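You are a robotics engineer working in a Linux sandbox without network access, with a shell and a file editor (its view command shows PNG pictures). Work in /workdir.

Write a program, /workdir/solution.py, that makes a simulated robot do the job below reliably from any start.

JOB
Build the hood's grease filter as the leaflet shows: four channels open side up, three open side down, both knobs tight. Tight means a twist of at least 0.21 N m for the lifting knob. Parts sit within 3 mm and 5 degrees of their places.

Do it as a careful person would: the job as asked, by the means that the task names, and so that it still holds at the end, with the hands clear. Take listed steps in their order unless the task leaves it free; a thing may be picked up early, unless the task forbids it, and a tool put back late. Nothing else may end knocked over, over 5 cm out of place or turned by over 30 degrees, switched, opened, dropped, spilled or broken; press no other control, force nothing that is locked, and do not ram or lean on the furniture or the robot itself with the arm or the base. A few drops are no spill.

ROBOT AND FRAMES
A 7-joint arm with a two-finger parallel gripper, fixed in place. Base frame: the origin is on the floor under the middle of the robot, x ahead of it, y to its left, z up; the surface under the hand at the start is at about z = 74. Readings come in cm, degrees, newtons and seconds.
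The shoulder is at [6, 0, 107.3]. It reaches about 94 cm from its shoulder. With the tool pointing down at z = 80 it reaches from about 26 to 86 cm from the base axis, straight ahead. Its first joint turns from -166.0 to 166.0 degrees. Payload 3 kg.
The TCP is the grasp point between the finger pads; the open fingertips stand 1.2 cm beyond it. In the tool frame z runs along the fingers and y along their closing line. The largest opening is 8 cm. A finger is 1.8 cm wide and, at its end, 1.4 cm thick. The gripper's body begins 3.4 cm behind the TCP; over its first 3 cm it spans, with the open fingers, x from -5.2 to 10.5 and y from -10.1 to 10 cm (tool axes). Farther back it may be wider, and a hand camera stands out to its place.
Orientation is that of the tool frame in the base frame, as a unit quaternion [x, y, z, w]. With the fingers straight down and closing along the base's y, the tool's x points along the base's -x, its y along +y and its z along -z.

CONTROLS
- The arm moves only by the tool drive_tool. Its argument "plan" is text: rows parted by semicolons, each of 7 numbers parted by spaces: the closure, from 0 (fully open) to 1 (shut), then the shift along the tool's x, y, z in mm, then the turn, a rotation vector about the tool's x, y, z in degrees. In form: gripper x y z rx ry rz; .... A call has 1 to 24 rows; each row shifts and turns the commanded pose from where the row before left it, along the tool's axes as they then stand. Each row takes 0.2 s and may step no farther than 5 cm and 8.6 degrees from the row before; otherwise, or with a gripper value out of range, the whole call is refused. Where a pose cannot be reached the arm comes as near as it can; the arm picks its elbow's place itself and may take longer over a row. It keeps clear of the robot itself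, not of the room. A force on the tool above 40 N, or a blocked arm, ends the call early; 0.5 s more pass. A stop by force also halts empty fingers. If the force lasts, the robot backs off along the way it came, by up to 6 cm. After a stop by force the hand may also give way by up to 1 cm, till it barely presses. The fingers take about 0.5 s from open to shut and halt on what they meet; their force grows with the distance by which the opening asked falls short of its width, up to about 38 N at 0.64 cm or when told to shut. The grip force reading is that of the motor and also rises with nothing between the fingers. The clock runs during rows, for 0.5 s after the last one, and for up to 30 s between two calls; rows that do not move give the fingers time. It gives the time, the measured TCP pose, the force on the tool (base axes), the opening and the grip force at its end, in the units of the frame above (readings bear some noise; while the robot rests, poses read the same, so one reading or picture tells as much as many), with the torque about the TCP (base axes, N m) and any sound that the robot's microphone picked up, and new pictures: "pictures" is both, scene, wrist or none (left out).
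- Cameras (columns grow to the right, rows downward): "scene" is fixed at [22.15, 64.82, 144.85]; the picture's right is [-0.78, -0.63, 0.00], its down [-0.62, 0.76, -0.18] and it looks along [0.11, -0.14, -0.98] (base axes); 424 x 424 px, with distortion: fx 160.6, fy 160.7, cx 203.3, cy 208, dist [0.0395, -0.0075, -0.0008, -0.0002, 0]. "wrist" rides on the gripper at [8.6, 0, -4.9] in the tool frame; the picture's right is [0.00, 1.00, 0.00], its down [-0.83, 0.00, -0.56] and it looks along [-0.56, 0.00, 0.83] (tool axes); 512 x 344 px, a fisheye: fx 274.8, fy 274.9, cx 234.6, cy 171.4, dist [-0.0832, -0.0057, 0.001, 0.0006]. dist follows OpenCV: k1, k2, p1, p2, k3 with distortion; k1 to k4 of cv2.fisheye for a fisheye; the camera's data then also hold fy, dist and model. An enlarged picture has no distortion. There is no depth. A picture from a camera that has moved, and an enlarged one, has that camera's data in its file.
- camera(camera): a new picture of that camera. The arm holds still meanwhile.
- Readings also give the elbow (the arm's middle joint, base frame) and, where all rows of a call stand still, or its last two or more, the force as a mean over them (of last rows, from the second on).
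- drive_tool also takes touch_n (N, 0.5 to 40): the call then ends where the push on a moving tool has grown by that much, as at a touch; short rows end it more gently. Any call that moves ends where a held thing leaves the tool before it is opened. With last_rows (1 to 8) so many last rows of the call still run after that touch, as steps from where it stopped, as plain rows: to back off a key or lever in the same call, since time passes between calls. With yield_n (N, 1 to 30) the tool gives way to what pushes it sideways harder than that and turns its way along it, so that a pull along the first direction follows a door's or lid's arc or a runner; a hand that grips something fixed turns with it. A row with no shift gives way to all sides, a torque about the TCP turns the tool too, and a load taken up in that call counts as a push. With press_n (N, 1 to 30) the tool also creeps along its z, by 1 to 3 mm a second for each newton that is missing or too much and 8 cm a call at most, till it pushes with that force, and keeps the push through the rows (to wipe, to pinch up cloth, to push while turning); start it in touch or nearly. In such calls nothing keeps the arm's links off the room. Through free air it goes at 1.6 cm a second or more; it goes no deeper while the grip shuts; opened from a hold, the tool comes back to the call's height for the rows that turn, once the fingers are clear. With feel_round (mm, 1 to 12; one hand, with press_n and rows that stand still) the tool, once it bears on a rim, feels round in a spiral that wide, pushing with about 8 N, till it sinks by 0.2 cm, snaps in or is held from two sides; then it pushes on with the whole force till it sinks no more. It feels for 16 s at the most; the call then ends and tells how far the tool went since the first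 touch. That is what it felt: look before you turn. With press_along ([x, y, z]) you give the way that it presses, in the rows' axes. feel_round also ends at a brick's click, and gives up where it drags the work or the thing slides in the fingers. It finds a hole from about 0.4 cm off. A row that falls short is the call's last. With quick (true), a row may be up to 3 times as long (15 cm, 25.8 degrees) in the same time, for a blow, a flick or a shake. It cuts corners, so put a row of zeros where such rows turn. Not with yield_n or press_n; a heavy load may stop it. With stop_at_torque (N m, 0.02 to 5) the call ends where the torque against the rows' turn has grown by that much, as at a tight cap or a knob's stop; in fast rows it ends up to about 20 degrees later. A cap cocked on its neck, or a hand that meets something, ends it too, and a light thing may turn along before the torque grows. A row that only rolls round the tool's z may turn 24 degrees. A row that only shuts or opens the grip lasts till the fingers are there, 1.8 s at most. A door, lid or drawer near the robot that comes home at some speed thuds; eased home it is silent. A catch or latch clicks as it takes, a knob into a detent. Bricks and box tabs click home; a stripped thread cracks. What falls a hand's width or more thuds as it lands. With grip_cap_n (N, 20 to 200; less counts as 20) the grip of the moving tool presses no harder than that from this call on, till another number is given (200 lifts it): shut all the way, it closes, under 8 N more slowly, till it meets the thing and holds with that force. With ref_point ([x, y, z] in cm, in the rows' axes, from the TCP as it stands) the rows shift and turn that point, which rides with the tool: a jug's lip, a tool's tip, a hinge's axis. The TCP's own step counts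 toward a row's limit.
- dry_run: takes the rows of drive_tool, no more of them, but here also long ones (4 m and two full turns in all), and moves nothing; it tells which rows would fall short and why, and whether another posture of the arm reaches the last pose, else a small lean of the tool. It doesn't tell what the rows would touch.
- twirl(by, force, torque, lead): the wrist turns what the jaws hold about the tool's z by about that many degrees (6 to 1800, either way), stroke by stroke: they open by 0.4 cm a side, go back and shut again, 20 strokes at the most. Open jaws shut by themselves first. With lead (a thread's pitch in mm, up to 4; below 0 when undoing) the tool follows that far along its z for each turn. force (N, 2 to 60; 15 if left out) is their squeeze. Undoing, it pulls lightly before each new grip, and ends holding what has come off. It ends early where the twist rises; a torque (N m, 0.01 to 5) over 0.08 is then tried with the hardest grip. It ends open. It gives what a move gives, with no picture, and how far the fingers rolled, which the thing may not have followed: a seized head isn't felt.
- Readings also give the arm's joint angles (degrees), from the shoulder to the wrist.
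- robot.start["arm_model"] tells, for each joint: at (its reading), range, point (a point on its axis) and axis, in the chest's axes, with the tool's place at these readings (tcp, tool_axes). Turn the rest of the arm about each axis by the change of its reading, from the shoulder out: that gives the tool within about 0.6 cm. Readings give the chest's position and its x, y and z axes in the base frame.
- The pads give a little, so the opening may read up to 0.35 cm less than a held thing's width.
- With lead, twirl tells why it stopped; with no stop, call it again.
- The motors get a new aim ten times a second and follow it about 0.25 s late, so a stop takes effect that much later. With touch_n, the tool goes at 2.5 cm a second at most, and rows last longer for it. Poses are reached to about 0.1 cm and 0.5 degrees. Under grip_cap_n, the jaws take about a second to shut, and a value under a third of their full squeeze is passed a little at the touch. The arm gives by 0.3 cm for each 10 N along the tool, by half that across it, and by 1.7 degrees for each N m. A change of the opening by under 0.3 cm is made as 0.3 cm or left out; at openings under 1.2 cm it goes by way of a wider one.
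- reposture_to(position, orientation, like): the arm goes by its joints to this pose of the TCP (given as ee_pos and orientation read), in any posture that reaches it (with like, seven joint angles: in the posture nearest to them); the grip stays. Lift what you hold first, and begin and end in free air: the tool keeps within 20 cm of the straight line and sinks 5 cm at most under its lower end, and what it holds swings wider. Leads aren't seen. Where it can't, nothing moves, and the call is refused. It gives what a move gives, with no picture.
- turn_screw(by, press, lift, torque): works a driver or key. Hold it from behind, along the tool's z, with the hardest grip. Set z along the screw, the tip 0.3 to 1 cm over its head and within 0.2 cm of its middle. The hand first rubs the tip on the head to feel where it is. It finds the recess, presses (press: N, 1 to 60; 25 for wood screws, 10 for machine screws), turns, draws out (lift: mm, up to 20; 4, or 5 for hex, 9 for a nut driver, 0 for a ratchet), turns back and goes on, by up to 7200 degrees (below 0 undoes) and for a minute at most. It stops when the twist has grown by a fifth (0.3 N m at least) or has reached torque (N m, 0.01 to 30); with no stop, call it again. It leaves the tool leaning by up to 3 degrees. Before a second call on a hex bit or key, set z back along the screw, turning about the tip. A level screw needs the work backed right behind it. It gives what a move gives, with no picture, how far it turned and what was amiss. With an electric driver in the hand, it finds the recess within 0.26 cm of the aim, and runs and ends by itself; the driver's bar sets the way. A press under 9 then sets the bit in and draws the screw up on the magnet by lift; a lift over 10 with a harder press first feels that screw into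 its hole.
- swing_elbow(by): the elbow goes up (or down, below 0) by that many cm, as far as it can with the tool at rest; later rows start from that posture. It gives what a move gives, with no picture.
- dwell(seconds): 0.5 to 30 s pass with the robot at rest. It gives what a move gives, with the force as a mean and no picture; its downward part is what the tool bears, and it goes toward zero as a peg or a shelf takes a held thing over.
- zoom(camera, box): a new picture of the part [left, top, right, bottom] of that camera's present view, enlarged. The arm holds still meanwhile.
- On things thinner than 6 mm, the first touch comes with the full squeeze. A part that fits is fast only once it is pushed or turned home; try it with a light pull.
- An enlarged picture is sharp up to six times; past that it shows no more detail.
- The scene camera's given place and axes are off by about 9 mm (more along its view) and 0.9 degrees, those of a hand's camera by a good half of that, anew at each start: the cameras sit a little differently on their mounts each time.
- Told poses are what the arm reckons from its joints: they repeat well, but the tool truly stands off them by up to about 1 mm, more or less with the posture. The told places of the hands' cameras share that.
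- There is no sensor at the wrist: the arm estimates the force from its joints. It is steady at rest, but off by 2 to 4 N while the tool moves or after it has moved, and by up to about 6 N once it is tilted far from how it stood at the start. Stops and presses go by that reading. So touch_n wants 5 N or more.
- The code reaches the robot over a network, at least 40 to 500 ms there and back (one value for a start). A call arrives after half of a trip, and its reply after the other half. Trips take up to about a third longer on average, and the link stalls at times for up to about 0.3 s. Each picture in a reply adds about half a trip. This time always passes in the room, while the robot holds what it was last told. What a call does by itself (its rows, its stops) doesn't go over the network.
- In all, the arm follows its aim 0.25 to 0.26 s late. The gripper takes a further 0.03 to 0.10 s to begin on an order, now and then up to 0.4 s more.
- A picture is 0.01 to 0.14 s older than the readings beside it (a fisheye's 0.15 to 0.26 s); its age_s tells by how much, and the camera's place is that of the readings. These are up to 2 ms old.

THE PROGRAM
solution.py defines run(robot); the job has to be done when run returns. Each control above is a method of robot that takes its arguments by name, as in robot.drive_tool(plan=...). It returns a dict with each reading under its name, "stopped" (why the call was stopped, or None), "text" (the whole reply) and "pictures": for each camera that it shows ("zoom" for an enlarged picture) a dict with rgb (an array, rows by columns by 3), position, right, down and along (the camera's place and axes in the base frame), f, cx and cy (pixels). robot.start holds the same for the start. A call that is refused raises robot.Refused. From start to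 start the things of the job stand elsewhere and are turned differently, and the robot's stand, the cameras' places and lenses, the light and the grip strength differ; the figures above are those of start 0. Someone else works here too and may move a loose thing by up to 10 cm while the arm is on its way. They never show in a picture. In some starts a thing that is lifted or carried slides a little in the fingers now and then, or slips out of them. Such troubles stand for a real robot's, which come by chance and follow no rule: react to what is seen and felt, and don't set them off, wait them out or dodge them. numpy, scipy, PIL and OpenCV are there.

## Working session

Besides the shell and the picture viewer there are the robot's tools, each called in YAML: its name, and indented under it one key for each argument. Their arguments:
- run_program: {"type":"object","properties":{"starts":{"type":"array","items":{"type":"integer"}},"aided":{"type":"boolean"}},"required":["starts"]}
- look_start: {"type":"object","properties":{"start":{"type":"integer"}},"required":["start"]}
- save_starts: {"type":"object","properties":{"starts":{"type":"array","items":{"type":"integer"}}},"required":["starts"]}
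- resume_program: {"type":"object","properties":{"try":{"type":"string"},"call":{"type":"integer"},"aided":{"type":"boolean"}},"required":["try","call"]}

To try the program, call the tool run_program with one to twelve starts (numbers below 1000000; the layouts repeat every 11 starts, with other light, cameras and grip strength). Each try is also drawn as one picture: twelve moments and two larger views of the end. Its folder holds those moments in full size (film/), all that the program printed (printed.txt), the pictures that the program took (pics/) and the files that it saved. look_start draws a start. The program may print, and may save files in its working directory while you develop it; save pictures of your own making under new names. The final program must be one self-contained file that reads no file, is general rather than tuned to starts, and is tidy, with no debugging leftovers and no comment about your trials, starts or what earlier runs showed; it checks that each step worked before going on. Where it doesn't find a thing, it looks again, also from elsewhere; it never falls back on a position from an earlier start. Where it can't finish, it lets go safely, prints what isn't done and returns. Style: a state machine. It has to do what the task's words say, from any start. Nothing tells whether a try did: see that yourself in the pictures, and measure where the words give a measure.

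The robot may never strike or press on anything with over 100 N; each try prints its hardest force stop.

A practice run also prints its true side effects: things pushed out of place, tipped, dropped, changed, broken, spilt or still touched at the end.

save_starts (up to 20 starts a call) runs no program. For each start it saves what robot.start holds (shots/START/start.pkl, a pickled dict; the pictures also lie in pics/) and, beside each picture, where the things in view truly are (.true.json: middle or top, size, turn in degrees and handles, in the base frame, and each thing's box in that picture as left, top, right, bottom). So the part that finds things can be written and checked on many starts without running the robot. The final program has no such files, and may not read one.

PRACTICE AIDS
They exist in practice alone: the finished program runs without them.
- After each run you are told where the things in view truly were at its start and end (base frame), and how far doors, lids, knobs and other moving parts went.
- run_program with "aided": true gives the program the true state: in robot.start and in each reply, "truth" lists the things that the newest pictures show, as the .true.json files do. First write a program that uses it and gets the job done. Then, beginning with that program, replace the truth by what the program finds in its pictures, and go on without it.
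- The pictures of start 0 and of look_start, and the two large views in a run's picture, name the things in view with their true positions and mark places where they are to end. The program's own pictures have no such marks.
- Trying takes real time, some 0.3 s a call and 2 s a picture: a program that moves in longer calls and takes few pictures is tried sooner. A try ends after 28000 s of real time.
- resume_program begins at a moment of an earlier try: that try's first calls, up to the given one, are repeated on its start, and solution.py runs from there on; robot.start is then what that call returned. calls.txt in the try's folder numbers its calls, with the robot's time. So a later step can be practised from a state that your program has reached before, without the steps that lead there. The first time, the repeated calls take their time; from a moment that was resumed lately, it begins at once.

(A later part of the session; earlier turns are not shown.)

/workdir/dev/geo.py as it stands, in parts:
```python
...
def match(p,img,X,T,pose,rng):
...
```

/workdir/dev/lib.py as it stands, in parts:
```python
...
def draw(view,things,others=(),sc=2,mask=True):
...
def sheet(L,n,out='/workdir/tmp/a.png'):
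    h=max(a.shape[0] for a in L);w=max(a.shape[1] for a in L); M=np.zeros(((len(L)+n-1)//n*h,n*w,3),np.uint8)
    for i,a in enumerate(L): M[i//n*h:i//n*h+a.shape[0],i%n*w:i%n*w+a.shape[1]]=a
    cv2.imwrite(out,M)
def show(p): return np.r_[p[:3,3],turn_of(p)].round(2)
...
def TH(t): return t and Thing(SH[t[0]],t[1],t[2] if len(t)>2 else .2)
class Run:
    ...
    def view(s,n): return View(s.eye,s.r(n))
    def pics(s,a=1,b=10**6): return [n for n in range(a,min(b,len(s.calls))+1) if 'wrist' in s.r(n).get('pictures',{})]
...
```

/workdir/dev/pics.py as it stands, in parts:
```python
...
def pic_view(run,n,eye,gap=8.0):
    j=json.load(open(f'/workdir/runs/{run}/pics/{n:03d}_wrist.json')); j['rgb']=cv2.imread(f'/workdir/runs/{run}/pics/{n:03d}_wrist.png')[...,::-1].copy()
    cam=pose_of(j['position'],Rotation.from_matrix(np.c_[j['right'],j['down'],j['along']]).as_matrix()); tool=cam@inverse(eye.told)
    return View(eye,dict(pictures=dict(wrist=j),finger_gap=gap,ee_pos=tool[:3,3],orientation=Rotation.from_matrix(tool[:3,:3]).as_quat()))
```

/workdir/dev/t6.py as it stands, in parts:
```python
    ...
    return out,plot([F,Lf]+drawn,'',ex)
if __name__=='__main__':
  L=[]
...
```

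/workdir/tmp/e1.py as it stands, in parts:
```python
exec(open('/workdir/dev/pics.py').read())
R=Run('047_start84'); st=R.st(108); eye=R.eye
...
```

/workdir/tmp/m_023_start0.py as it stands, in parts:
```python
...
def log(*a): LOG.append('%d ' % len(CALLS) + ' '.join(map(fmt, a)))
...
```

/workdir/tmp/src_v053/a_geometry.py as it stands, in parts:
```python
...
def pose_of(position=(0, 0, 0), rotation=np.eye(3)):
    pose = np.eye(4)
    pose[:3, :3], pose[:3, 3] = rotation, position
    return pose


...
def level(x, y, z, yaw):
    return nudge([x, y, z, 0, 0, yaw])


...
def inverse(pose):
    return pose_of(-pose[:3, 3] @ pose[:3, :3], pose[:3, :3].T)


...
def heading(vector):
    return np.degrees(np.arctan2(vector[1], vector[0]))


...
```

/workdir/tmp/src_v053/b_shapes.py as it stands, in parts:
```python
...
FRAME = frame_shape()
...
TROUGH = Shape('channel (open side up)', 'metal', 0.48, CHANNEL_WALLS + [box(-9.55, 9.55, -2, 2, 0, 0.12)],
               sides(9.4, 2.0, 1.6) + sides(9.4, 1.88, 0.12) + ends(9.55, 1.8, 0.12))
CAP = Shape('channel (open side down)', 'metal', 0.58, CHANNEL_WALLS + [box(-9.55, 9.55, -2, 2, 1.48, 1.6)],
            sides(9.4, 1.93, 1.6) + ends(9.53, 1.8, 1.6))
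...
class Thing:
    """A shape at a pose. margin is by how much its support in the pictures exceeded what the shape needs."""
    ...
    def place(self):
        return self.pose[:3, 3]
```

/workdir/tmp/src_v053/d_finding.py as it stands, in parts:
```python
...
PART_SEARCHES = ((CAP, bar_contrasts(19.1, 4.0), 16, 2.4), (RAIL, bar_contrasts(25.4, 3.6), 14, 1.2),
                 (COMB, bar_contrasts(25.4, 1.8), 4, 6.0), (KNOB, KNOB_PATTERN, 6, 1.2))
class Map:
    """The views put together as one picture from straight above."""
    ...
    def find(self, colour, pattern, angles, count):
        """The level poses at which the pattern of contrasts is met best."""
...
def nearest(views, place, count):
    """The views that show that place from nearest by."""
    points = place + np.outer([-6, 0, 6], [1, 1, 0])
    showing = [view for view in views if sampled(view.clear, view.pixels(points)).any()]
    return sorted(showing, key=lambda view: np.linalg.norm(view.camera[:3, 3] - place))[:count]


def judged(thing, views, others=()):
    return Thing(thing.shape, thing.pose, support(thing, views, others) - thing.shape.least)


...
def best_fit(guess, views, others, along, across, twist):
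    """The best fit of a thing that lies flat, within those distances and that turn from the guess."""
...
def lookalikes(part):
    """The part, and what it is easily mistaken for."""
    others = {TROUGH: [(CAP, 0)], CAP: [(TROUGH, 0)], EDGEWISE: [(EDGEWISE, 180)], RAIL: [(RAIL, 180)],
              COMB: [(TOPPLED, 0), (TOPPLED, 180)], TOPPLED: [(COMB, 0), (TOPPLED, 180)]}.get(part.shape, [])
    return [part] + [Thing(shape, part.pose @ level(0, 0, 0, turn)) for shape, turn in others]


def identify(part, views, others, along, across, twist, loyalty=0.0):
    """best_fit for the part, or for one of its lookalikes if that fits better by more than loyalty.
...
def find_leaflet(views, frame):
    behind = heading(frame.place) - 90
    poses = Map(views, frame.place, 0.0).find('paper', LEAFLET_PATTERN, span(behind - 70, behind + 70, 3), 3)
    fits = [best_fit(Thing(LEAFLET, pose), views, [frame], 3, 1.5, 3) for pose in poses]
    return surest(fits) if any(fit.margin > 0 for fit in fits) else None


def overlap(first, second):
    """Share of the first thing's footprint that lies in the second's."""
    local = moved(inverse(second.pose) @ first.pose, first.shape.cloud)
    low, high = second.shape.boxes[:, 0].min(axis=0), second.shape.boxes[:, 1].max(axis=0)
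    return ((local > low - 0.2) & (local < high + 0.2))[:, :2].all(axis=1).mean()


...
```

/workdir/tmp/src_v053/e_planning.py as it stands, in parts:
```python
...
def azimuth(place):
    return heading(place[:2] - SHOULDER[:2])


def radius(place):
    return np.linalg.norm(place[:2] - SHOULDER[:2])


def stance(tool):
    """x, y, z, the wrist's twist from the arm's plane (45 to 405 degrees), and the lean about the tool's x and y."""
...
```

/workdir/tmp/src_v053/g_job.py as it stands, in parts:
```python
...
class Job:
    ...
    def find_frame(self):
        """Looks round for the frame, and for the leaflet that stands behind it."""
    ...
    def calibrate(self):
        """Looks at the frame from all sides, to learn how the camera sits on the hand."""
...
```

View /workdir/runs/053_start92/film.png

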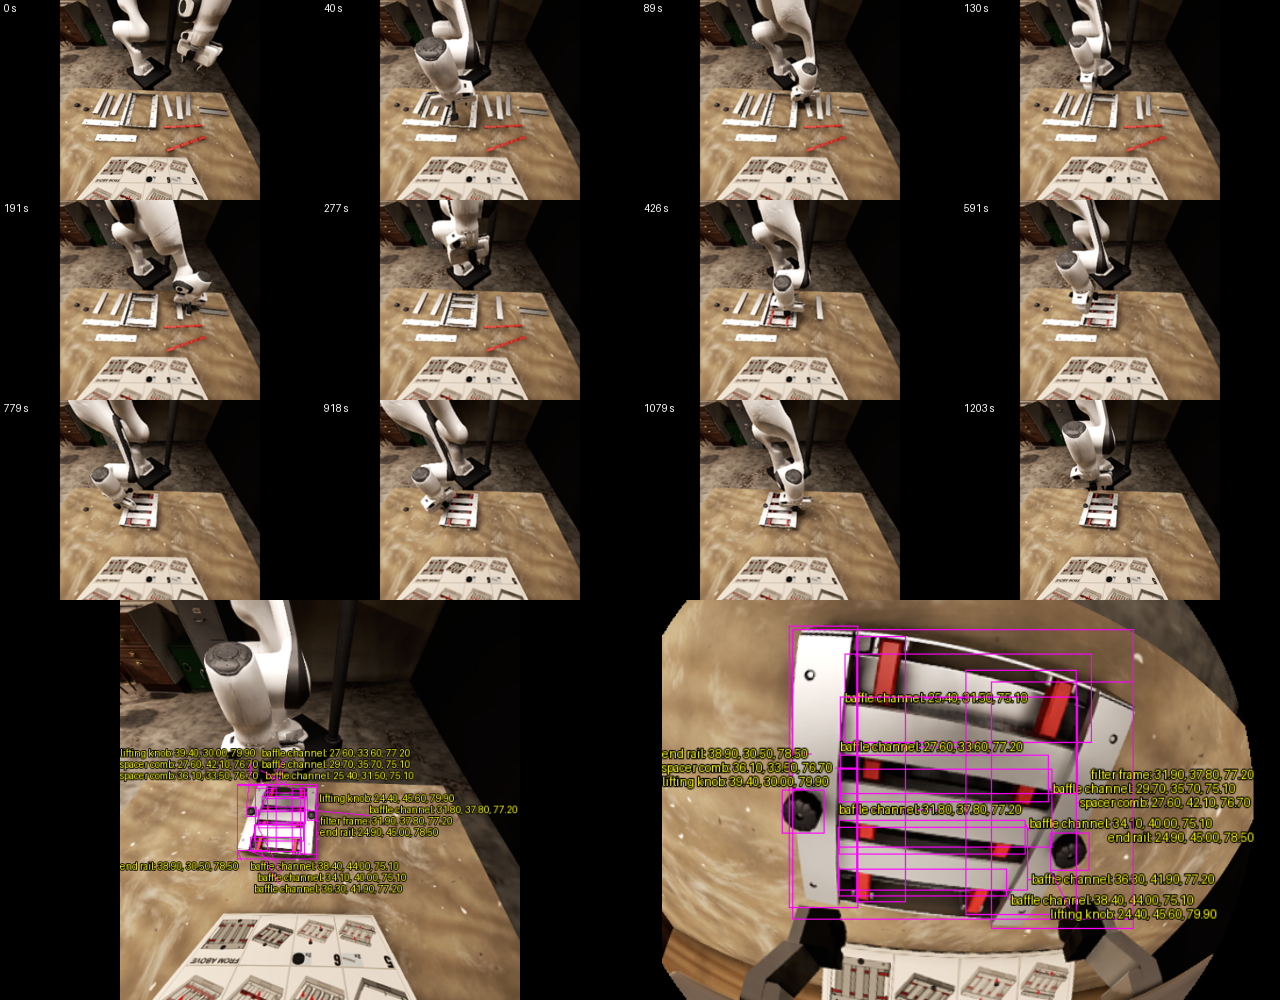

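```bash
cd /workdir; sed -n 110,200p src/c_vision.py; cat dev/pics.py; cat runs/046_start83/printed.txt
```

```text
        slope = sampled(self.slope(colour), pixels)
        size = np.linalg.norm(slope, axis=-1)
        cosine = -(slope * normals).sum(axis=-1) / (size + 1e-6)
        return cosine ** 3 * size / (size + 1.5) * sampled(self.clear, pixels)

    def matches(self, thing, others, reach):
        """Edge samples with the pixels, within reach (cm) across the edge, at which the picture shows them."""
        samples, pixels, normals, scale = self.edges(thing, others)
        steps = np.linspace(-1, 1, 25)
        offsets = np.clip(reach * scale, 2.5, 20)[:, None] * steps
        tries = pixels[:, None] + normals[:, None] * offsets[..., None]
        slope = sampled(self.slope(thing.shape.colour), tries)
        rise = -(slope * normals[:, None]).sum(axis=2)
        peak = (rise >= np.roll(rise, 1, 1)) & (rise > np.roll(rise, -1, 1)) & (np.abs(steps) < 1)
        peak &= (rise > np.maximum(1.5, 0.8 * np.linalg.norm(slope, axis=2))) & (sampled(self.clear, tries) > 0.99)
        rows = np.flatnonzero(peak.any(axis=1))
        best = (peak * np.sqrt(np.abs(rise)) * np.exp(-steps ** 2)).argmax(axis=1)[rows]
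        before, top, after = (rise[rows, best + k] for k in (-1, 0, 1))
        fraction = 0.5 * (before - after) / (before - 2 * top + after - 1e-9)
        found = tries[rows, best] + (tries[rows, best + 1] - tries[rows, best]) * fraction[:, None]
        return samples[rows, :3], found, normals[rows], top / (top + 3)


def evidence(thing, views, others=()):
    """The edge samples in sight, and how well (0 to 1) the pictures show each."""
    samples, values = [], []
    for view in views:
        rows, pixels, normals, scale = view.edges(thing, others)
        offsets = np.outer(np.maximum(1, 0.13 * scale), np.linspace(-1, 1, 5))
        tries = pixels[:, None] + normals[:, None] * offsets[..., None]
        samples.append(rows)
        values.append(np.maximum(view.agreement(thing.shape.colour, tries, normals[:, None]).max(axis=1), 0))
    return np.concatenate(samples), np.concatenate(values)


def support(thing, views, others=()):
    """How well (0 to 1) the views show the thing where it is thought to be; a missing side counts much."""
    samples, values = evidence(thing, views, others)
    if len(values) < 15:
        return 0.0
    side = np.round(np.arctan2(samples[:, 7], samples[:, 6]) / (np.pi / 2)) % 4
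    weakest = min((values[side == k].mean() for k in range(4) if (side == k).sum() > 5), default=0)
    return 0.7 * values.mean() + 0.3 * weakest


def slide(thing, views, others, along, across, twist, step):
    """The thing, put where on a grid of level shifts and turns its edges agree best with the views."""
    shifts = np.array(list(itertools.product(span(-along, along, step), span(-across, across, step), [0])))
    twists = span(-twist, twist, np.degrees(2.5 * step / thing.shape.size[0]))
    score = -1e-3 * np.linalg.norm(shifts, axis=1) - 1e-4 * np.abs(twists)[:, None]
    for view in views:
        samples, _, normals, _ = view.edges(thing, others)
        every = len(samples) // 160 + 1
        for row, degrees in zip(score, twists):
            world = moved(thing.pose, moved(level(0, 0, 0, degrees), samples[::every, :3]) + shifts[:, None])
            row += every * view.agreement(thing.shape.colour, view.pixels(world), normals[::every]).sum(axis=1)
    i, j = np.unravel_index(score.argmax(), score.shape)
    return Thing(thing.shape, thing.pose @ level(*shifts[j], twists[i]))


LYING = (3, 3, 0, 0, 0, 10)


def refine(thing, views, others=(), loose=LYING, reaches=(0.6, 0.3, 0.15, 0.1), eye_loose=(0,) * 6, guides=None):
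    """Fits the thing's pose, and with eye_loose also the camera's offset, to the edges in the views.

    loose holds the expected errors of the six numbers of a nudge. guides are the poses at which each view
    seems to show the thing at first.
    """
    eye, spread = views[0].eye, np.r_[loose, eye_loose].astype(float)
    free, state, first_mount = np.flatnonzero(spread), np.zeros(12), eye.mount

    def misses(x):
        pose, mount = thing.pose @ nudge(x[:6]), first_mount @ nudge(x[6:])
        return np.concatenate([((view.pixels(moved(pose, points), view.tool @ mount) - pixels) * normals).sum(axis=1)
                               for view, (points, pixels, normals, _) in zip(views, pairs)])

    for reach in reaches:
        poses, guides = guides or [thing.pose @ nudge(state[:6])] * len(views), None
        pairs = [view.matches(Thing(thing.shape, pose), others, reach) for view, pose in zip(views, poses)]
        trust = np.concatenate([pair[3] for pair in pairs])
        for leniency in (60, 20, 6, 4):
            miss = misses(state)
            jacobian = np.array([(misses(state + 1e-3 * np.eye(12)[k]) - miss) / 1e-3 for k in free]).T
            weight = 0.3 * trust / (1 + (miss / max(0.6, leniency * reach)) ** 2)
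            normal = jacobian.T @ (jacobian * weight[:, None]) + np.diag(spread[free] ** -2)
            state[free] -= np.linalg.solve(normal, jacobian.T @ (weight * miss) + state[free] / spread[free] ** 2)
        eye.mount = first_mount @ nudge(state[6:])
    return Thing(thing.shape, thing.pose @ nudge(state[:6]))
exec(open('/workdir/dev/lib.py').read())
import json
def pic_view(run,n,eye,gap=8.0):
    j=json.load(open(f'/workdir/runs/{run}/pics/{n:03d}_wrist.json')); j['rgb']=cv2.imread(f'/workdir/runs/{run}/pics/{n:03d}_wrist.png')[...,::-1].copy()
    cam=pose_of(j['position'],Rotation.from_matrix(np.c_[j['right'],j['down'],j['along']]).as_matrix()); tool=cam@inverse(eye.told)
    return View(eye,dict(pictures=dict(wrist=j),finger_gap=gap,ee_pos=tool[:3,3],orientation=Rotation.from_matrix(tool[:3,:3]).as_quat()))
The channel (open side down) lies otherwise than it seemed.
No channel (open side down) is in sight.
No channel (open side down) is in sight.
The filter is built and both knobs are tight.
```

```bash
cd /workdir; cat > tmp/f1.py <<'E'
exec(open('/workdir/dev/pics.py').read())
class E0: pass
def mkeye():
    e=E0(); a=np.radians(34)
    e.told=pose_of([8.6,0,-4.9],np.c_[[0,1,0],[-np.cos(a),0,-np.sin(a)],[-np.sin(a),0,np.cos(a)]]); e.mount=e.told; return e
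def nums(run): return sorted(int(os.path.basename(f)[:3]) for f in glob.glob(f'/workdir/runs/{run}/pics/*_wrist.png'))
def surveys(run):
    eye=mkeye(); V={n:pic_view(run,n,eye) for n in nums(run) if n}
    groups=[];prev=None
    for n,v in V.items():
        high=abs(v.tool[2,3]-103)<.6
        if high:
            if prev and abs(radius(v.tool[:3,3])-radius(prev.tool[:3,3]))<1 and 0<azimuth(v.tool[:3,3])-azimuth(prev.tool[:3,3])<30: groups[-1].append(n)
            else: groups.append([n])
        prev=v if high else None
    first=[V[n] for n in groups[0]]
    frame=find_frame(first,Thing(FRAME,pose_of(first[1].tool[:3,3])))
    cal=[V[n] for n in V if groups[0][-1]<n<groups[1][0]]
    frame=calibrate(frame,cal+nearest(first,frame.place,3))
    return eye,V,groups,frame,find_leaflet(first,frame)
if __name__=='__main__':
  for run in sys.argv[1:]:
    eye,V,groups,frame,leaf=surveys(run); print(run,groups,show(frame.pose))
    for g in groups[1:]:
        views=[V[n] for n in g]; fixed=[frame,leaf]
        ov=Map(views,frame.place,1.3,fixed); shape,pattern,count,along=PART_SEARCHES[0]; out=[]
        for pose in ov.find(shape.colour,pattern,range(0,180,3),count):
            near=nearest(views,pose[:3,3],3)
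            if near and all(overlap(Thing(shape,pose),o)<.5 for o in fixed):
                f=identify(Thing(shape,pose),near,fixed,along,.9,4); out.append(f'{f.shape.name[-5:]}{f.place[:2].round(0)}{f.margin:.2f}')
        print(g,*out)
E
python3 tmp/f1.py 053_start92 046_start83 042_start59
```

```text
Traceback (most recent call last):
  File "/workdir/tmp/f1.py", line 23, in <module>
    eye,V,groups,frame,leaf=surveys(run); print(run,groups,show(frame.pose))
                            ~~~~~~~^^^^^
  File "/workdir/tmp/f1.py", line 20, in surveys
    return eye,V,groups,frame,find_leaflet(first,frame)
                              ~~~~~~~~~~~~^^^^^^^^^^^^^
  File "/workdir/src/d_finding.py", line 160, in find_leaflet
    behind = heading(frame.place) - 90
                     ^^^^^^^^^^^
AttributeError: 'NoneType' object has no attribute 'place'
```

```bash
cd /workdir; python3 - <<'E'
exec(open('/workdir/dev/pics.py').read())
R=Run('052_start12'); print(R.eye.told); print(Run('052_start16').eye.told)
E
python3 - <<'E'
import re
s=open('/workdir/tmp/f1.py').read()
exec(s.split("if __name__")[0])
eye=mkeye(); print(eye.told)
for n in nums('053_start92')[:45]:
    v=pic_view('053_start92',n,eye); print(n,stance(v.tool).round(1),radius(v.tool[:3,3]).round(1),azimuth(v.tool[:3,3]).round(1))
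E
```

```text
[[ 0.003 -0.827 -0.563  8.64 ]
 [ 1.     0.002  0.002  0.02 ]
 [-0.    -0.563  0.827 -4.86 ]
 [ 0.     0.     0.     1.   ]]
[[-0.002 -0.827 -0.562  8.48 ]
 [ 1.    -0.001 -0.002  0.01 ]
 [ 0.001 -0.562  0.827 -4.85 ]
 [ 0.     0.     0.     1.   ]]
[[ 0.    -0.829 -0.559  8.6  ]
 [ 1.     0.     0.     0.   ]
 [ 0.    -0.559  0.829 -4.9  ]
 [ 0.     0.     0.     1.   ]]
0 [ -2.2  46.3 101.7  80.1  -0.   -0.2] 47.1 100.0
4 [ 15.3  34.8 103.  180.3  -0.1  -0.1] 36.0 75.0
5 [  2.9  35.9 103.  180.3  -0.2  -0.1] 36.0 94.9
6 [  2.9  35.9 103.  180.3  -0.2  -0.1] 36.0 94.9
7 [ 21.8  39.9  93.  168.1  -0.3  -0.1] 43.0 68.4
9 [ 36.8  30.   93.  192.2  -0.3  -0.1] 43.0 44.2
10 [ 30.8  38.5  84.9 134.4  -0.2   0. ] 45.8 57.2
12 [28.  41.2 93.  84.5 -0.  -0.2] 46.7 61.9
13 [ 31.9  37.7  85.  225.9  -0.1  -0.1] 45.8 55.5
15 [ 30.5  28.7  93.  276.8  -0.1  -0.3] 37.7 49.6
16 [ 40.4  43.7  93.  274.6  -0.   -0.3] 55.7 51.8
18 [ 32.7  38.9  85.  316.    0.1  -0.2] 47.2 55.6
19 [ 34.2  42.5  92.9 360.2   0.1  -0.2] 51.0 56.4
25 [ 41.9   3.6 102.8 180.   -0.2  -0. ] 36.1 5.7
26 [ 37.1  18.3 102.9 180.2  -0.2  -0.1] 36.1 30.5
27 [ 26.4  29.8 102.8 180.2   0.1  -0.1] 36.1 55.6
29 [ 12.   35.5 102.9 180.   -0.1  -0.4] 36.0 80.5
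30 [  2.9  35.9 102.8 180.2  -0.1  -0.1] 36.1 94.9
34 [ 15.1  45.1  84.  160.2  -0.   -0.4] 46.1 78.6
37 [ 15.1  45.1  79.  159.7  -0.   -0.4] 46.0 78.6
44 [ 15.1  45.1  84.  159.7  -0.   -0.1] 46.0 78.6
45 [ 31.8  28.   84.  267.    0.1  -0.6] 38.0 47.4
60 [ 28.2  31.6  83.9 259.    0.3  -1.1] 38.6 54.9
61 [ 25.9  25.2  86.8 262.2   0.2  -1.1] 32.1 51.7
63 [ 47.5  17.3  83.9 205.1  -0.3  -0.1] 45.0 22.6
66 [ 47.5  17.2  79.  205.1  -0.3  -0.2] 45.0 22.5
72 [ 47.4  17.2  83.9 205.1  -0.4  -0.1] 44.9 22.5
73 [ 41.6  38.7  83.9 267.3  -0.1  -0.1] 52.5 47.4
84 [ 37.8  41.8  84.  261.4  -0.1  -0.2] 52.5 52.7
85 [ 35.6  35.4  87.  264.   -0.1  -0.2] 46.1 50.1
86 [  3.7  57.9  83.8 304.1  -0.1  -0.4] 57.9 92.3
89 [  3.8  57.7  78.9 304.2  -0.1  -0.4] 57.7 92.1
95 [  3.8  57.7  84.  304.5  -0.1  -0.1] 57.7 92.2
96 [ 32.7  29.8  84.  266.    0.2  -0.1] 40.0 48.2
113 [ 29.2  33.4  84.  259.2  -0.1  -0.2] 40.7 55.2
114 [ 27.1  27.2  86.9 262.3  -0.1  -0.2] 34.4 52.1
117 [ 52.    3.  103.  180.1   0.1  -0.1] 46.1 3.7
118 [ 46.9  21.4 103.  180.1  -0.2  -0.2] 46.1 27.7
119 [ 34.6  36.2 103.  179.9  -0.   -0.1] 46.1 51.7
120 [ 17.4  44.6 103.  180.2   0.1  -0.3] 46.1 75.6
124 [  2.1  45.8 103.  180.1  -0.2  -0.1] 46.0 94.9
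125 [  2.1  45.8 103.  180.1  -0.2  -0.1] 46.0 94.9
128 [ 36.3 -15.6 103.  180.2  -0.1   0.1] 34.1 -27.3
131 [ 40.1  -1.4 102.9 180.2  -0.   -0.2] 34.1 -2.3
132 [ 37.4  13.1 103.  180.1  -0.1  -0.1] 34.1 22.7
```

```bash
cd /workdir; python3 - <<'E'
s=open('tmp/f1.py').read()
s=s.replace("and 0<azimuth","and -1<azimuth")
open('tmp/f1.py','w').write(s)
E
python3 tmp/f1.py 053_start92 046_start83 042_start59
```

```text
053_start92 [[4, 5, 6], [25, 26, 27, 29, 30], [117, 118, 119, 120, 124, 125], [128, 131, 132, 133, 134, 136, 137]] [32.01 37.84 74.    0.    0.   44.17]
[25, 26, 27, 29, 30] down)[43. 21.]0.34 down)[52. 11.]0.31 e up)[50. 17.]0.38 e up)[14. 48.]0.38 down)[ 9. 56.]0.29 e up)[ 1. 59.]0.28 down)[-6. 73.]0.09 e up)[56. 29.]0.01 e up)[61. 24.]-0.03 e up)[13. 45.]-0.05 e up)[-6. 75.]0.07 e up)[-20.  64.]-0.03 e up)[52. 44.]-0.04 e up)[50.  9.]-0.04 e up)[ 56. -32.]-0.27 e up)[54. 22.]-0.10
[117, 118, 119, 120, 124, 125] down)[52. 11.]0.34 down)[ 9. 56.]0.32 e up)[-6. 75.]0.11 down)[43. 21.]0.34 down)[56. 29.]-0.02 down)[60. 24.]-0.03 e up)[53. 45.]-0.03 e up)[57. 40.]-0.05 e up)[12. 58.]-0.08 e up)[-9. 77.]-0.10 e up)[58. 17.]-0.14 e up)[ 81. -19.]-0.24 e up)[ 64. -31.]-0.31 e up)[49. 26.]-0.14 e up)[ 5. 51.]-0.07 e up)[14. 68.]-0.33
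[128, 131, 132, 133, 134, 136, 137] down)[43. 21.]0.33 down)[52. 11.]0.31 down)[ 9. 56.]0.29 e up)[-6. 75.]0.07 e up)[56. 29.]0.01 e up)[61. 24.]-0.03 e up)[-20.  64.]-0.03 e up)[-6. 75.]0.07 e up)[50.  8.]-0.04 e up)[52. 44.]-0.04 e up)[40. 19.]0.01 e up)[59. 17.]-0.13 e up)[50. 26.]-0.11 e up)[57. 40.]-0.07 e up)[ 4. 52.]-0.14 e up)[-21.  76.]-0.13
046_start83 [[1, 2, 4], [23, 24, 25, 27, 28], [257, 258, 259, 260, 262, 263], [267, 268, 269, 271, 272, 273, 276]] [48.2   8.88 74.    0.    0.   -4.89]
[23, 24, 25, 27, 28] down)[41. -9.]0.35 down)[ 42. -25.]0.34 e up)[ 43. -17.]0.42 e up)[45. 27.]0.41 down)[46. 36.]0.32 e up)[43. 50.]0.32 e up)[52. 63.]0.24 e up)[ 59. -16.]0.00 e up)[60. 40.]-0.13 down)[ 60. -22.]-0.03 e up)[41. 27.]0.02 e up)[32. 65.]-0.03 e up)[ 61. -23.]-0.04 e up)[45. 27.]0.38 e up)[61. 51.]-0.02 down)[53. 36.]-0.19
[257, 258, 259, 260, 262, 263] e up)[52. -9.]-0.12 e up)[ 59. -16.]0.01 e up)[ 60. -23.]-0.00 e up)[ 61. -26.]-0.05 e up)[ 46. -65.]-0.23 down)[ 25. -64.]-0.22 e up)[ 45. -73.]-0.28 e up)[ 26. -67.]-0.27 e up)[ 24. -60.]-0.27 e up)[ 77. -26.]-0.06 e up)[32. 65.]-0.17 down)[ 25. -76.]-0.20 e up)[ 59. -14.]-0.09 e up)[ 48. -77.]-0.27 down)[32. 64.]-0.13 e up)[ 24. -82.]-0.27
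[267, 268, 269, 271, 272, 273, 276] down)[41. -9.]0.35 e up)[ 59. -16.]-0.01 e up)[ 60. -23.]-0.01 e up)[31. 64.]-0.01 e up)[ 60. -23.]-0.01 e up)[39. -9.]0.02 e up)[42. -9.]0.06 e up)[52. -9.]-0.12 e up)[40. 73.]-0.10 e up)[ 51. -61.]-0.23 down)[ 76. -26.]-0.07 e up)[-18. -66.]-0.22 down)[ 60. -19.]0.01 e up)[31. 64.]-0.01 e up)[  8. -61.]-0.20 e up)[ -9. -69.]-0.21
042_start59 [[1, 2, 4], [23, 24, 25, 27, 28], [112, 113, 114, 117, 119, 120]] [32.08 37.77 74.    0.    0.   44.07]
[23, 24, 25, 27, 28] down)[43. 21.]0.35 e up)[50. 17.]0.40 down)[52. 11.]0.33 e up)[15. 48.]0.42 down)[ 9. 55.]0.32 e up)[ 2. 59.]0.31 e up)[-6. 75.]0.08 e up)[56. 29.]0.02 e up)[61. 24.]-0.03 e up)[13. 45.]-0.02 e up)[-19.  64.]-0.01 e up)[53. 44.]-0.04 e up)[51.  9.]-0.06 e up)[-9. 77.]-0.11 e up)[50. 26.]-0.11 e up)[18. 54.]-0.08
[112, 113, 114, 117, 119, 120] down)[52. 11.]0.35 down)[ 9. 55.]0.34 e up)[-6. 75.]0.10 down)[56. 29.]-0.02 e up)[61. 24.]-0.03 down)[43. 21.]0.35 e up)[53. 44.]-0.03 e up)[10. 56.]0.03 e up)[57. 40.]-0.03 e up)[ 62. -30.]-0.24 e up)[ 82. -19.]-0.15 e up)[59. 16.]-0.11 e up)[49. 26.]-0.13 e up)[-6. 75.]0.17 e up)[ 5. 51.]-0.06 e up)[14. 68.]-0.29
```

```bash
cd /workdir; cat > tmp/f2.py <<'E'
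exec(open('/workdir/tmp/f1.py').read().split("if __name__")[0])
eye,V,groups,frame,leaf=surveys('046_start83')
print([n for n in V if 225<n<258])
g=groups[2]; views=[V[n] for n in g]
ov=Map(views,frame.place,1.3,[frame,leaf])
im=np.clip((ov.images['metal']-.3)*300,0,255).astype(np.uint8)
im=cv2.cvtColor(im,cv2.COLOR_GRAY2BGR)[100:444,:]
sheet([im]+[V[n].rgb[...,::-1].astype(np.uint8) for n in g[:3]+[n for n in V if 225<n<257][-5:]],3)
E
python3 tmp/f2.py
```

```text
[227, 228, 229, 231, 239, 240, 254, 255, 256, 257]
```

View /workdir/tmp/a.png

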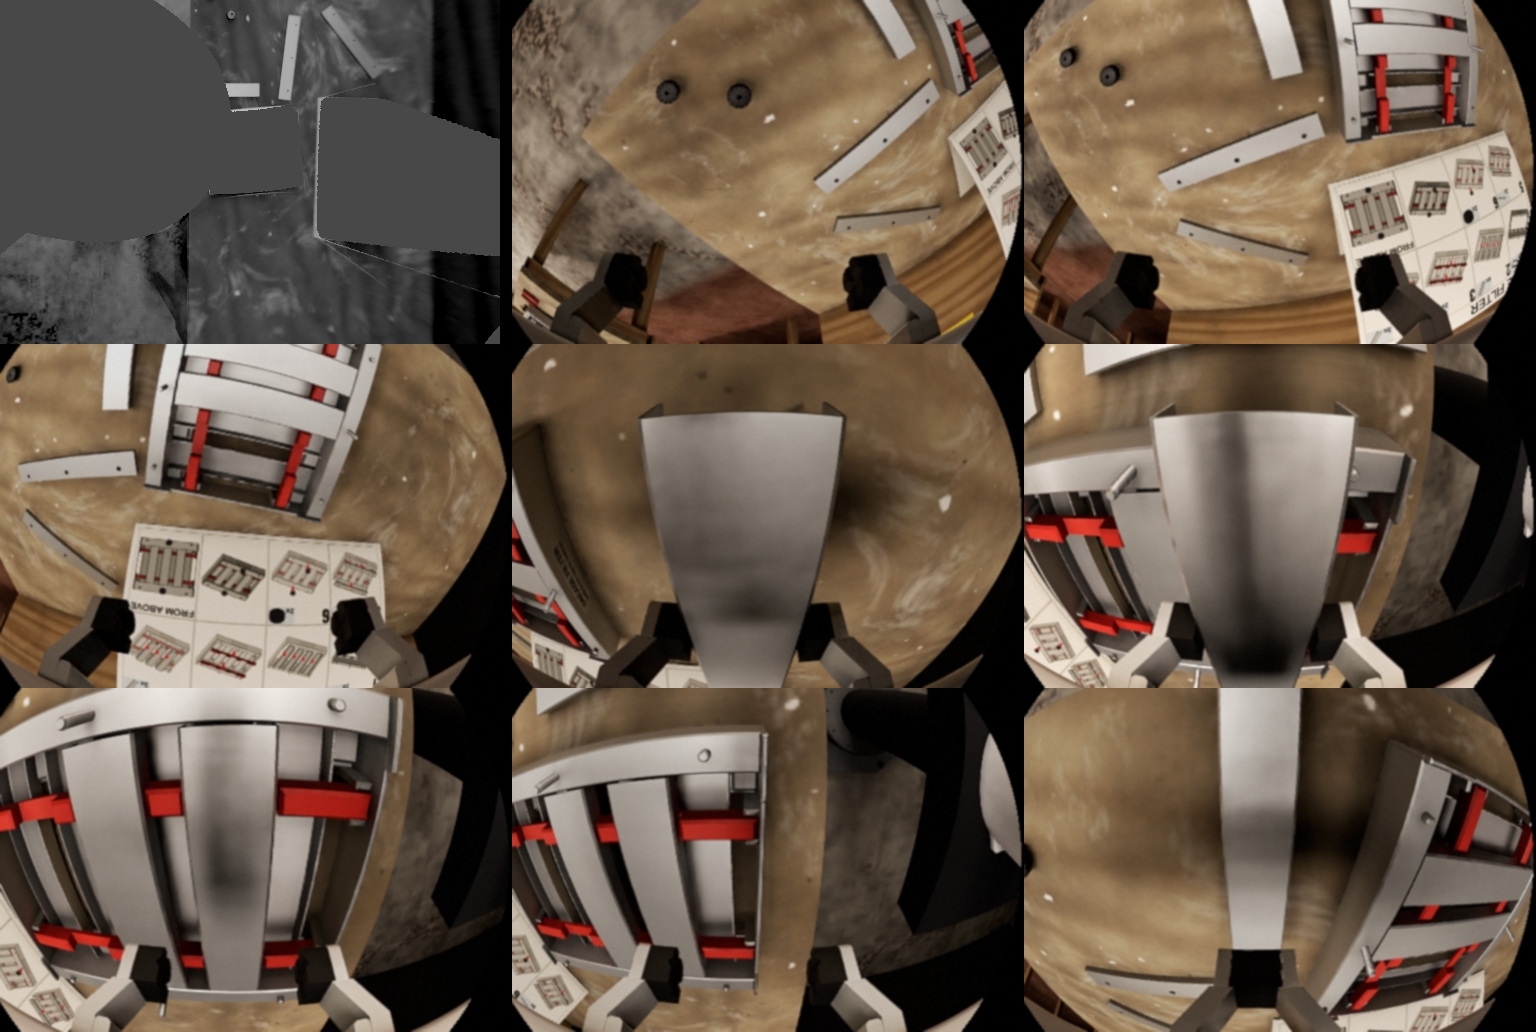

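```bash
cd /workdir; for d in runs/042_* runs/044_* runs/046_* runs/053_*; do s=${d##*start}; echo "$d L$((s%11)): $(grep -v 'is built' $d/printed.txt | cut -c1-70 | tr '\n' '|' | sed 's/channel (open side /(/g; s/The //g')"; done | grep -v ": $"; python3 - <<'E'
import glob,re,collections
D=collections.defaultdict(list)
for f in glob.glob('/workdir/runs/04[01]*/log.txt')+glob.glob('/workdir/runs/05[12]*/log.txt'):
    st=None;k=0
    for l in open(f):
        m=re.match(r'\d+ == (\w+)',l)
        if m: st=m.group(1);k=0
        m=re.match(r'(\d+) again (.*) d\[(.*)\] (\S+)',l)
        if m: D[st,k,m.group(2)].append((float(m.group(4)),f.split('/')[3]+':'+m.group(1))); k+=1
for k in sorted(D):
    v=sorted(D[k]); print(k,len(v),'median',v[len(v)//2][0],v[:5])
E
```

```text
runs/042_start56 L1: end rail lies otherwise than it seemed.|lifting knob did not go in.|
runs/042_start57 L2: (up) lies otherwise than it seemed.|(up) did not go in.|
runs/042_start58 L3: (up) did not go in.|
runs/042_start59 L4: No (up) is in sight.|end rail did not go in.|
runs/042_start60 L5: end rail did not go in.|end rail did not go in.|end rail did not go in.|table has no room for the end rail.|table has no room for the end rail.|table has no room for the end rail.|table has no room for the end rail.|table has no room for the end rail.|table has no room for the end rail.|table has no room for the end rail.|table has no room for the end rail.|table has no room for the end rail.|table has no room for the end rail.|table has no room for the end rail.|table has no room for the end rail.|table has no room for the end rail.|Not fitted: end rail, lifting knob, lifting knob|
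runs/042_start61 L6: spacer comb did not go in.|(down) slipped out of the fingers.|end rail slipped out of the fingers.|end rail slipped out of the fingers.|
runs/042_start64 L9: (up) is not where it was.|
runs/042_start65 L10: spacer comb lies otherwise than it seemed.|
runs/046_start77 L0: (up) did not go in.|(up) is not where it was.|fingertip did not come down on the (up).|
runs/046_start78 L1: (up) is not where it was.|(up) slipped out of the fingers.|(up) did not go in.|end rail slipped out of the fingers.|
runs/046_start79 L2: (up) did not go in.|(up) lies otherwise than it seemed.|(up) slipped out of the fingers.|lifting knob did not go in.|
runs/046_start80 L3: (up) is not where it was.|
runs/046_start82 L5: (up) is not where it was.|
runs/046_start83 L6: (down) lies otherwise than it seemed.|No (down) is in sight.|No (down) is in sight.|
runs/046_start84 L7: (up) slipped out of the fingers.|fingers missed the (up).|fingers missed the (up).|fingers missed the (up).|fingers missed the (up).|fingers missed the (up).|fingers missed the (up).|fingers missed the (up).|fingers missed the (up).|fingers missed the (up).|fingers missed the (up).|fingers missed the (up).|Not fitted: (up), spacer comb, spacer comb, channel |
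runs/046_start85 L8: (up) did not follow the finger.|
runs/046_start86 L9: (up) did not go in.|spacer comb slipped out of the fingers.|(down) slipped out of the fingers.|
runs/053_start88 L0: (up) lies otherwise than it seemed.|
runs/053_start89 L1: spacer comb did not follow the finger.|(down) is not where it was.|
runs/053_start92 L4: No (up) is in sight.|No (up) is in sight.|
runs/053_start94 L6: (down) is not where it was.|(down) is not where it was.|
runs/053_start95 L7: (up) lies otherwise than it seemed.|(up) is not where it was.|
runs/053_start96 L8: end rail slipped out of the fingers.|
runs/053_start98 L10: (up) slipped out of the fingers.|spacer comb slipped out of the fingers.|
('DRAW_OUT', 0, 'channel (open side down)') 14 median 0.33 [(-0.01, '041_start50:217'), (0.3, '051_start18:363'), (0.31, '051_start11:273'), (0.32, '041_start50:223'), (0.32, '051_start14:270')]
('DRAW_OUT', 0, 'channel (open side up)') 5 median 0.32 [(0.23, '041_start46:92'), (0.26, '051_start13:158'), (0.32, '051_start21:181'), (0.39, '052_start19:120'), (0.41, '041_start54:98')]
('DRAW_OUT', 0, 'end rail') 8 median 0.35 [(0.3, '051_start17:400'), (0.33, '051_start14:340'), (0.33, '051_start14:368'), (0.35, '041_start44:255'), (0.35, '051_start11:360')]
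('DRAW_OUT', 0, 'lifting knob') 1 median 0.16 [(0.16, '041_start45:366')]
('DRAW_OUT', 0, 'spacer comb') 24 median 0.29 [(0.23, '051_start18:250'), (0.24, '041_start50:136'), (0.26, '041_start44:138'), (0.27, '041_start51:171'), (0.27, '051_start20:162')]
('DRAW_OUT', 0, 'spacer comb (on its side)') 4 median 0.28 [(0.24, '051_start13:275'), (0.27, '041_start51:198'), (0.28, '041_start51:184'), (0.29, '041_start51:210')]
('DRAW_OUT', 1, 'channel (open side down)') 11 median 0.33 [(0.29, '041_start50:229'), (0.29, '051_start14:255'), (0.3, '041_start44:211'), (0.3, '051_start18:369'), (0.31, '051_start11:279')]
('DRAW_OUT', 1, 'channel (open side up)') 5 median 0.38 [(0.23, '041_start46:98'), (0.25, '051_start13:164'), (0.38, '052_start19:126'), (0.39, '051_start21:187'), (0.43, '041_start54:104')]
('DRAW_OUT', 1, 'end rail') 8 median 0.35 [(-0.34, '051_start17:406'), (0.33, '051_start14:346'), (0.34, '041_start44:261'), (0.34, '051_start11:366'), (0.35, '041_start47:304')]
('DRAW_OUT', 1, 'lifting knob') 1 median 0.17 [(0.17, '041_start45:372')]
('DRAW_OUT', 1, 'spacer comb') 23 median 0.29 [(-0.5, '041_start51:177'), (0.22, '051_start18:256'), (0.26, '041_start44:144'), (0.26, '041_start50:142'), (0.26, '051_start12:213')]
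('PICK', 0, 'channel (open side down)') 81 median 0.34 [(-0.29, '052_start12:396'), (0.18, '051_start18:304'), (0.24, '041_start54:194'), (0.24, '051_start11:256'), (0.24, '051_start21:382')]
('PICK', 0, 'channel (open side up)') 139 median 0.37 [(-0.3, '051_start16:51'), (0.15, '041_start52:40'), (0.17, '051_start14:65'), (0.19, '041_start47:79'), (0.22, '051_start13:22')]
('PICK', 0, 'end rail') 53 median 0.36 [(0.23, '051_start20:372'), (0.24, '041_start50:250'), (0.31, '051_start17:330'), (0.32, '051_start18:474'), (0.32, '051_start21:403')]
('PICK', 0, 'lifting knob') 22 median 0.14 [(0.11, '041_start49:353'), (0.11, '041_start52:273'), (0.12, '041_start50:296'), (0.12, '041_start51:377'), (0.13, '041_start46:293')]
('PICK', 0, 'spacer comb') 56 median 0.34 [(0.24, '051_start14:143'), (0.25, '041_start54:158'), (0.27, '051_start21:249'), (0.28, '041_start49:135'), (0.28, '051_start14:174')]
('PICK', 1, 'channel (open side down)') 81 median 0.32 [(-0.38, '051_start21:279'), (-0.14, '051_start13:24'), (0.04, '051_start13:362'), (0.09, '051_start14:304'), (0.2, '041_start54:196')]
('PICK', 1, 'channel (open side up)') 137 median 0.32 [(-0.29, '052_start16:22'), (-0.01, '051_start15:61'), (0.03, '041_start52:42'), (0.04, '051_start16:213'), (0.09, '041_start47:81')]
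('PICK', 1, 'end rail') 53 median 0.31 [(-0.17, '041_start45:231'), (0.09, '041_start50:252'), (0.22, '051_start15:395'), (0.24, '051_start21:405'), (0.25, '041_start54:233')]
('PICK', 1, 'lifting knob') 22 median 0.07 [(0.01, '041_start49:279'), (0.02, '041_start49:355'), (0.02, '041_start53:394'), (0.03, '041_start45:375'), (0.05, '041_start44:369')]
('PICK', 1, 'spacer comb') 56 median 0.33 [(0.2, '051_start14:145'), (0.21, '041_start54:160'), (0.23, '051_start21:251'), (0.25, '041_start49:137'), (0.25, '051_start14:176')]
```

```bash
cd /workdir; sed -n '/^21[0-9] /,/^23[0-9] /p' runs/041_start50/log.txt | cut -c1-240 | head -20; cat > tmp/f3.py <<'E'
exec(open('/workdir/dev/lib.py').read())
R=Run('041_start50'); L=[]
for n in (217,223):
    st=R.st(n); v=R.view(n); loose=[TH(t) for t in st['loose']]
    part=min((p for p in loose if p.shape is CAP),key=lambda p:np.linalg.norm(p.place-v.tool[:3,3])); others=[R.frame(n)]+[p for p in loose if p is not part]
    fits=[best_fit(g,[v],others,9.55,1.5,9) for g in lookalikes(part)]
    print(n,show(part.pose),part.margin,[(f.shape.name,show(inverse(part.pose)@f.pose),round(f.margin,2)) for f in fits],judged(part,[v],others).margin)
    L+=[draw(v,[part],others,1),draw(v,[fits[0]],others,1),draw(v,[fits[1]],others,1)]
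sheet(L,3)
E
python3 tmp/f3.py
```

```text
212 inserted channel (open side down) [-6.00 0.00 2.40] -0.05 0.08 d[0.03 -0.03 0.05 0.09 0.04 -0.15] [-0.10 0.40 -0.60]
213 == VERIFY 7
216 verify 2 d[0.05 0.06 0.05 -0.73 0.04 0.28] 0.13 0.52
216 == CHOOSE 8
216 == DRAW_OUT 8
216 draw channel (open side down) [41.37 -9.21 76.80 195.00 -0.00 0.00] 3 [0.00 -5.10 0.00]
217 again channel (open side down) d[-2.04 -0.04 0.00 0.00 0.00 -0.06] -0.01
217 SETBACK The channel (open side down) is not where it was.
217 == SURVEY 8
222 parts 0.83 down)[41.3 -9.2]0.35  rail[ 60.3 -19. ]0.33  knob[ 42.6 -31.8]0.16  knob[ 36.1 -38.2]0.16  rail[ 79.4 -23.8]0.13
222 == CHOOSE 8
222 == DRAW_OUT 8
222 draw channel (open side down) [41.33 -9.15 76.80 270.00 0.00 0.00] 3 [0.00 -5.10 0.00]
223 again channel (open side down) d[-0.12 -0.09 0.00 0.00 0.00 0.49] 0.32
226 pressed 0.09 [0.20 0.00 0.40]
227 drawn 0.08 [-1.50 1.90 8.80] None
229 again channel (open side down) d[0.17 0.16 0.00 0.00 0.00 13.44] 0.29
229 == CHOOSE 8
229 == PICK 8
230 again channel (open side down) d[0.09 -0.05 0.00 0.00 0.00 -0.02] 0.33
217 [41.37 -9.21 74.    0.    0.   -0.11] 0.3499339717670439 [('channel (open side down)', array([-2.04, -0.04,  0.  ,  0.  ,  0.  , -0.06]), np.float64(-0.01)), ('channel (open side up)', array([ 0.16, -0.17,  0.  ,  0.  ,  0.  ,  1.47]), np.float64(0.0))] 0.3346910523615819
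223 [41.33 -9.15 74.    0.    0.   -0.06] 0.348392992053809 [('channel (open side down)', array([-0.12, -0.09,  0.  ,  0.  ,  0.  ,  0.49]), np.float64(0.32)), ('channel (open side up)', array([-0.92, -0.09,  0.  ,  0.  ,  0.  ,  0.03]), np.float64(-0.03))] 0.3178898476363715
```

View /workdir/tmp/a.png

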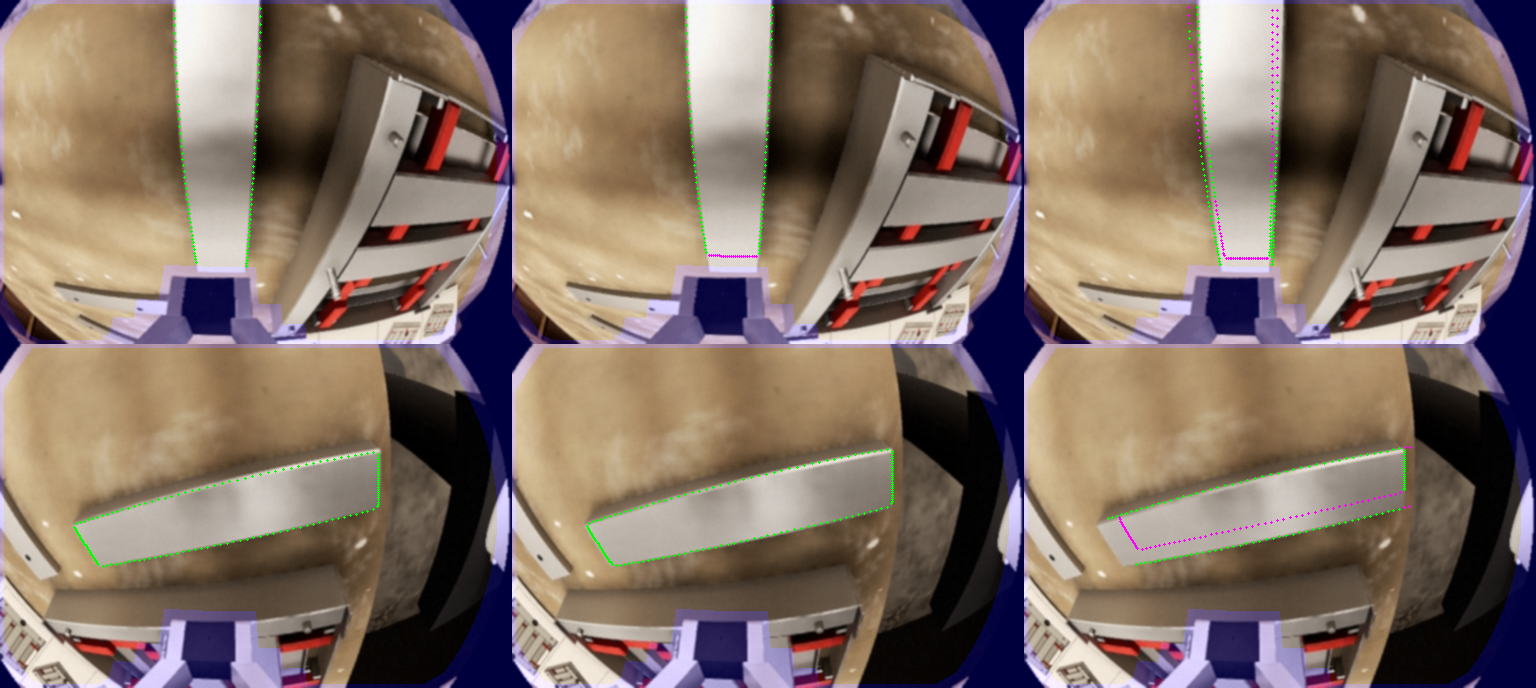

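```bash
cd /workdir; cat > tmp/f4.py <<'E'
exec(open('/workdir/tmp/f1.py').read().split("if __name__")[0])
eye,V,groups,frame,leaf=surveys('053_start92'); L=[]
t=identify(Thing(TROUGH,level(-6,75,74,heading([-.7,.7]))),[V[124],V[120]],[],2.4,1.5,30); print(t.shape.name,show(t.pose),t.margin)
for n in (29,30,120,124,136,137,138,141,146):
    fits=[best_fit(g,[V[n]],[],2,.9,4) for g in lookalikes(Thing(TROUGH,t.pose))]
    print(n,[(f.shape.name[-5:],show(f.pose)[[0,1,5]],round(f.margin,2)) for f in fits])
    L.append(draw(V[n],[fits[0]],(),1,False))
sheet(L,3)
E
python3 tmp/f4.py
```

```text
channel (open side down) [ -5.61  73.42  74.     0.     0.   130.73] 0.12651333120039687
29 [('e up)', array([ -6.32,  74.94, 129.65]), np.float64(0.08)), ('down)', array([ -5.63,  73.29, 131.48]), np.float64(0.04))]
30 [('e up)', array([ -6.49,  74.72, 132.74]), np.float64(0.12)), ('down)', array([ -5.61,  73.43, 131.22]), np.float64(0.04))]
120 [('e up)', array([ -6.41,  74.7 , 130.72]), np.float64(0.08)), ('down)', array([ -5.6 ,  73.32, 130.4 ]), np.float64(0.15))]
124 [('e up)', array([ -6.32,  74.82, 130.36]), np.float64(0.07)), ('down)', array([ -5.76,  73.75, 131.53]), np.float64(0.02))]
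136 [('e up)', array([ -6.36,  74.92, 130.32]), np.float64(0.06)), ('down)', array([ -5.59,  73.5 , 131.87]), np.float64(-0.03))]
137 [('e up)', array([ -6.36,  74.91, 130.27]), np.float64(0.07)), ('down)', array([ -5.64,  73.43, 131.3 ]), np.float64(0.03))]
138 [('e up)', array([ -6.27,  74.61, 130.61]), np.float64(0.27)), ('down)', array([ -5.19,  73.09, 130.89]), np.float64(-0.06))]
141 [('e up)', array([ -6.25,  74.62, 130.66]), np.float64(0.01)), ('down)', array([ -6.19,  74.47, 129.74]), np.float64(-0.1))]
146 [('e up)', array([ -6.27,  73.57, 130.42]), np.float64(-0.33)), ('down)', array([ -4.94,  72.13, 130.56]), np.float64(-0.37))]
```

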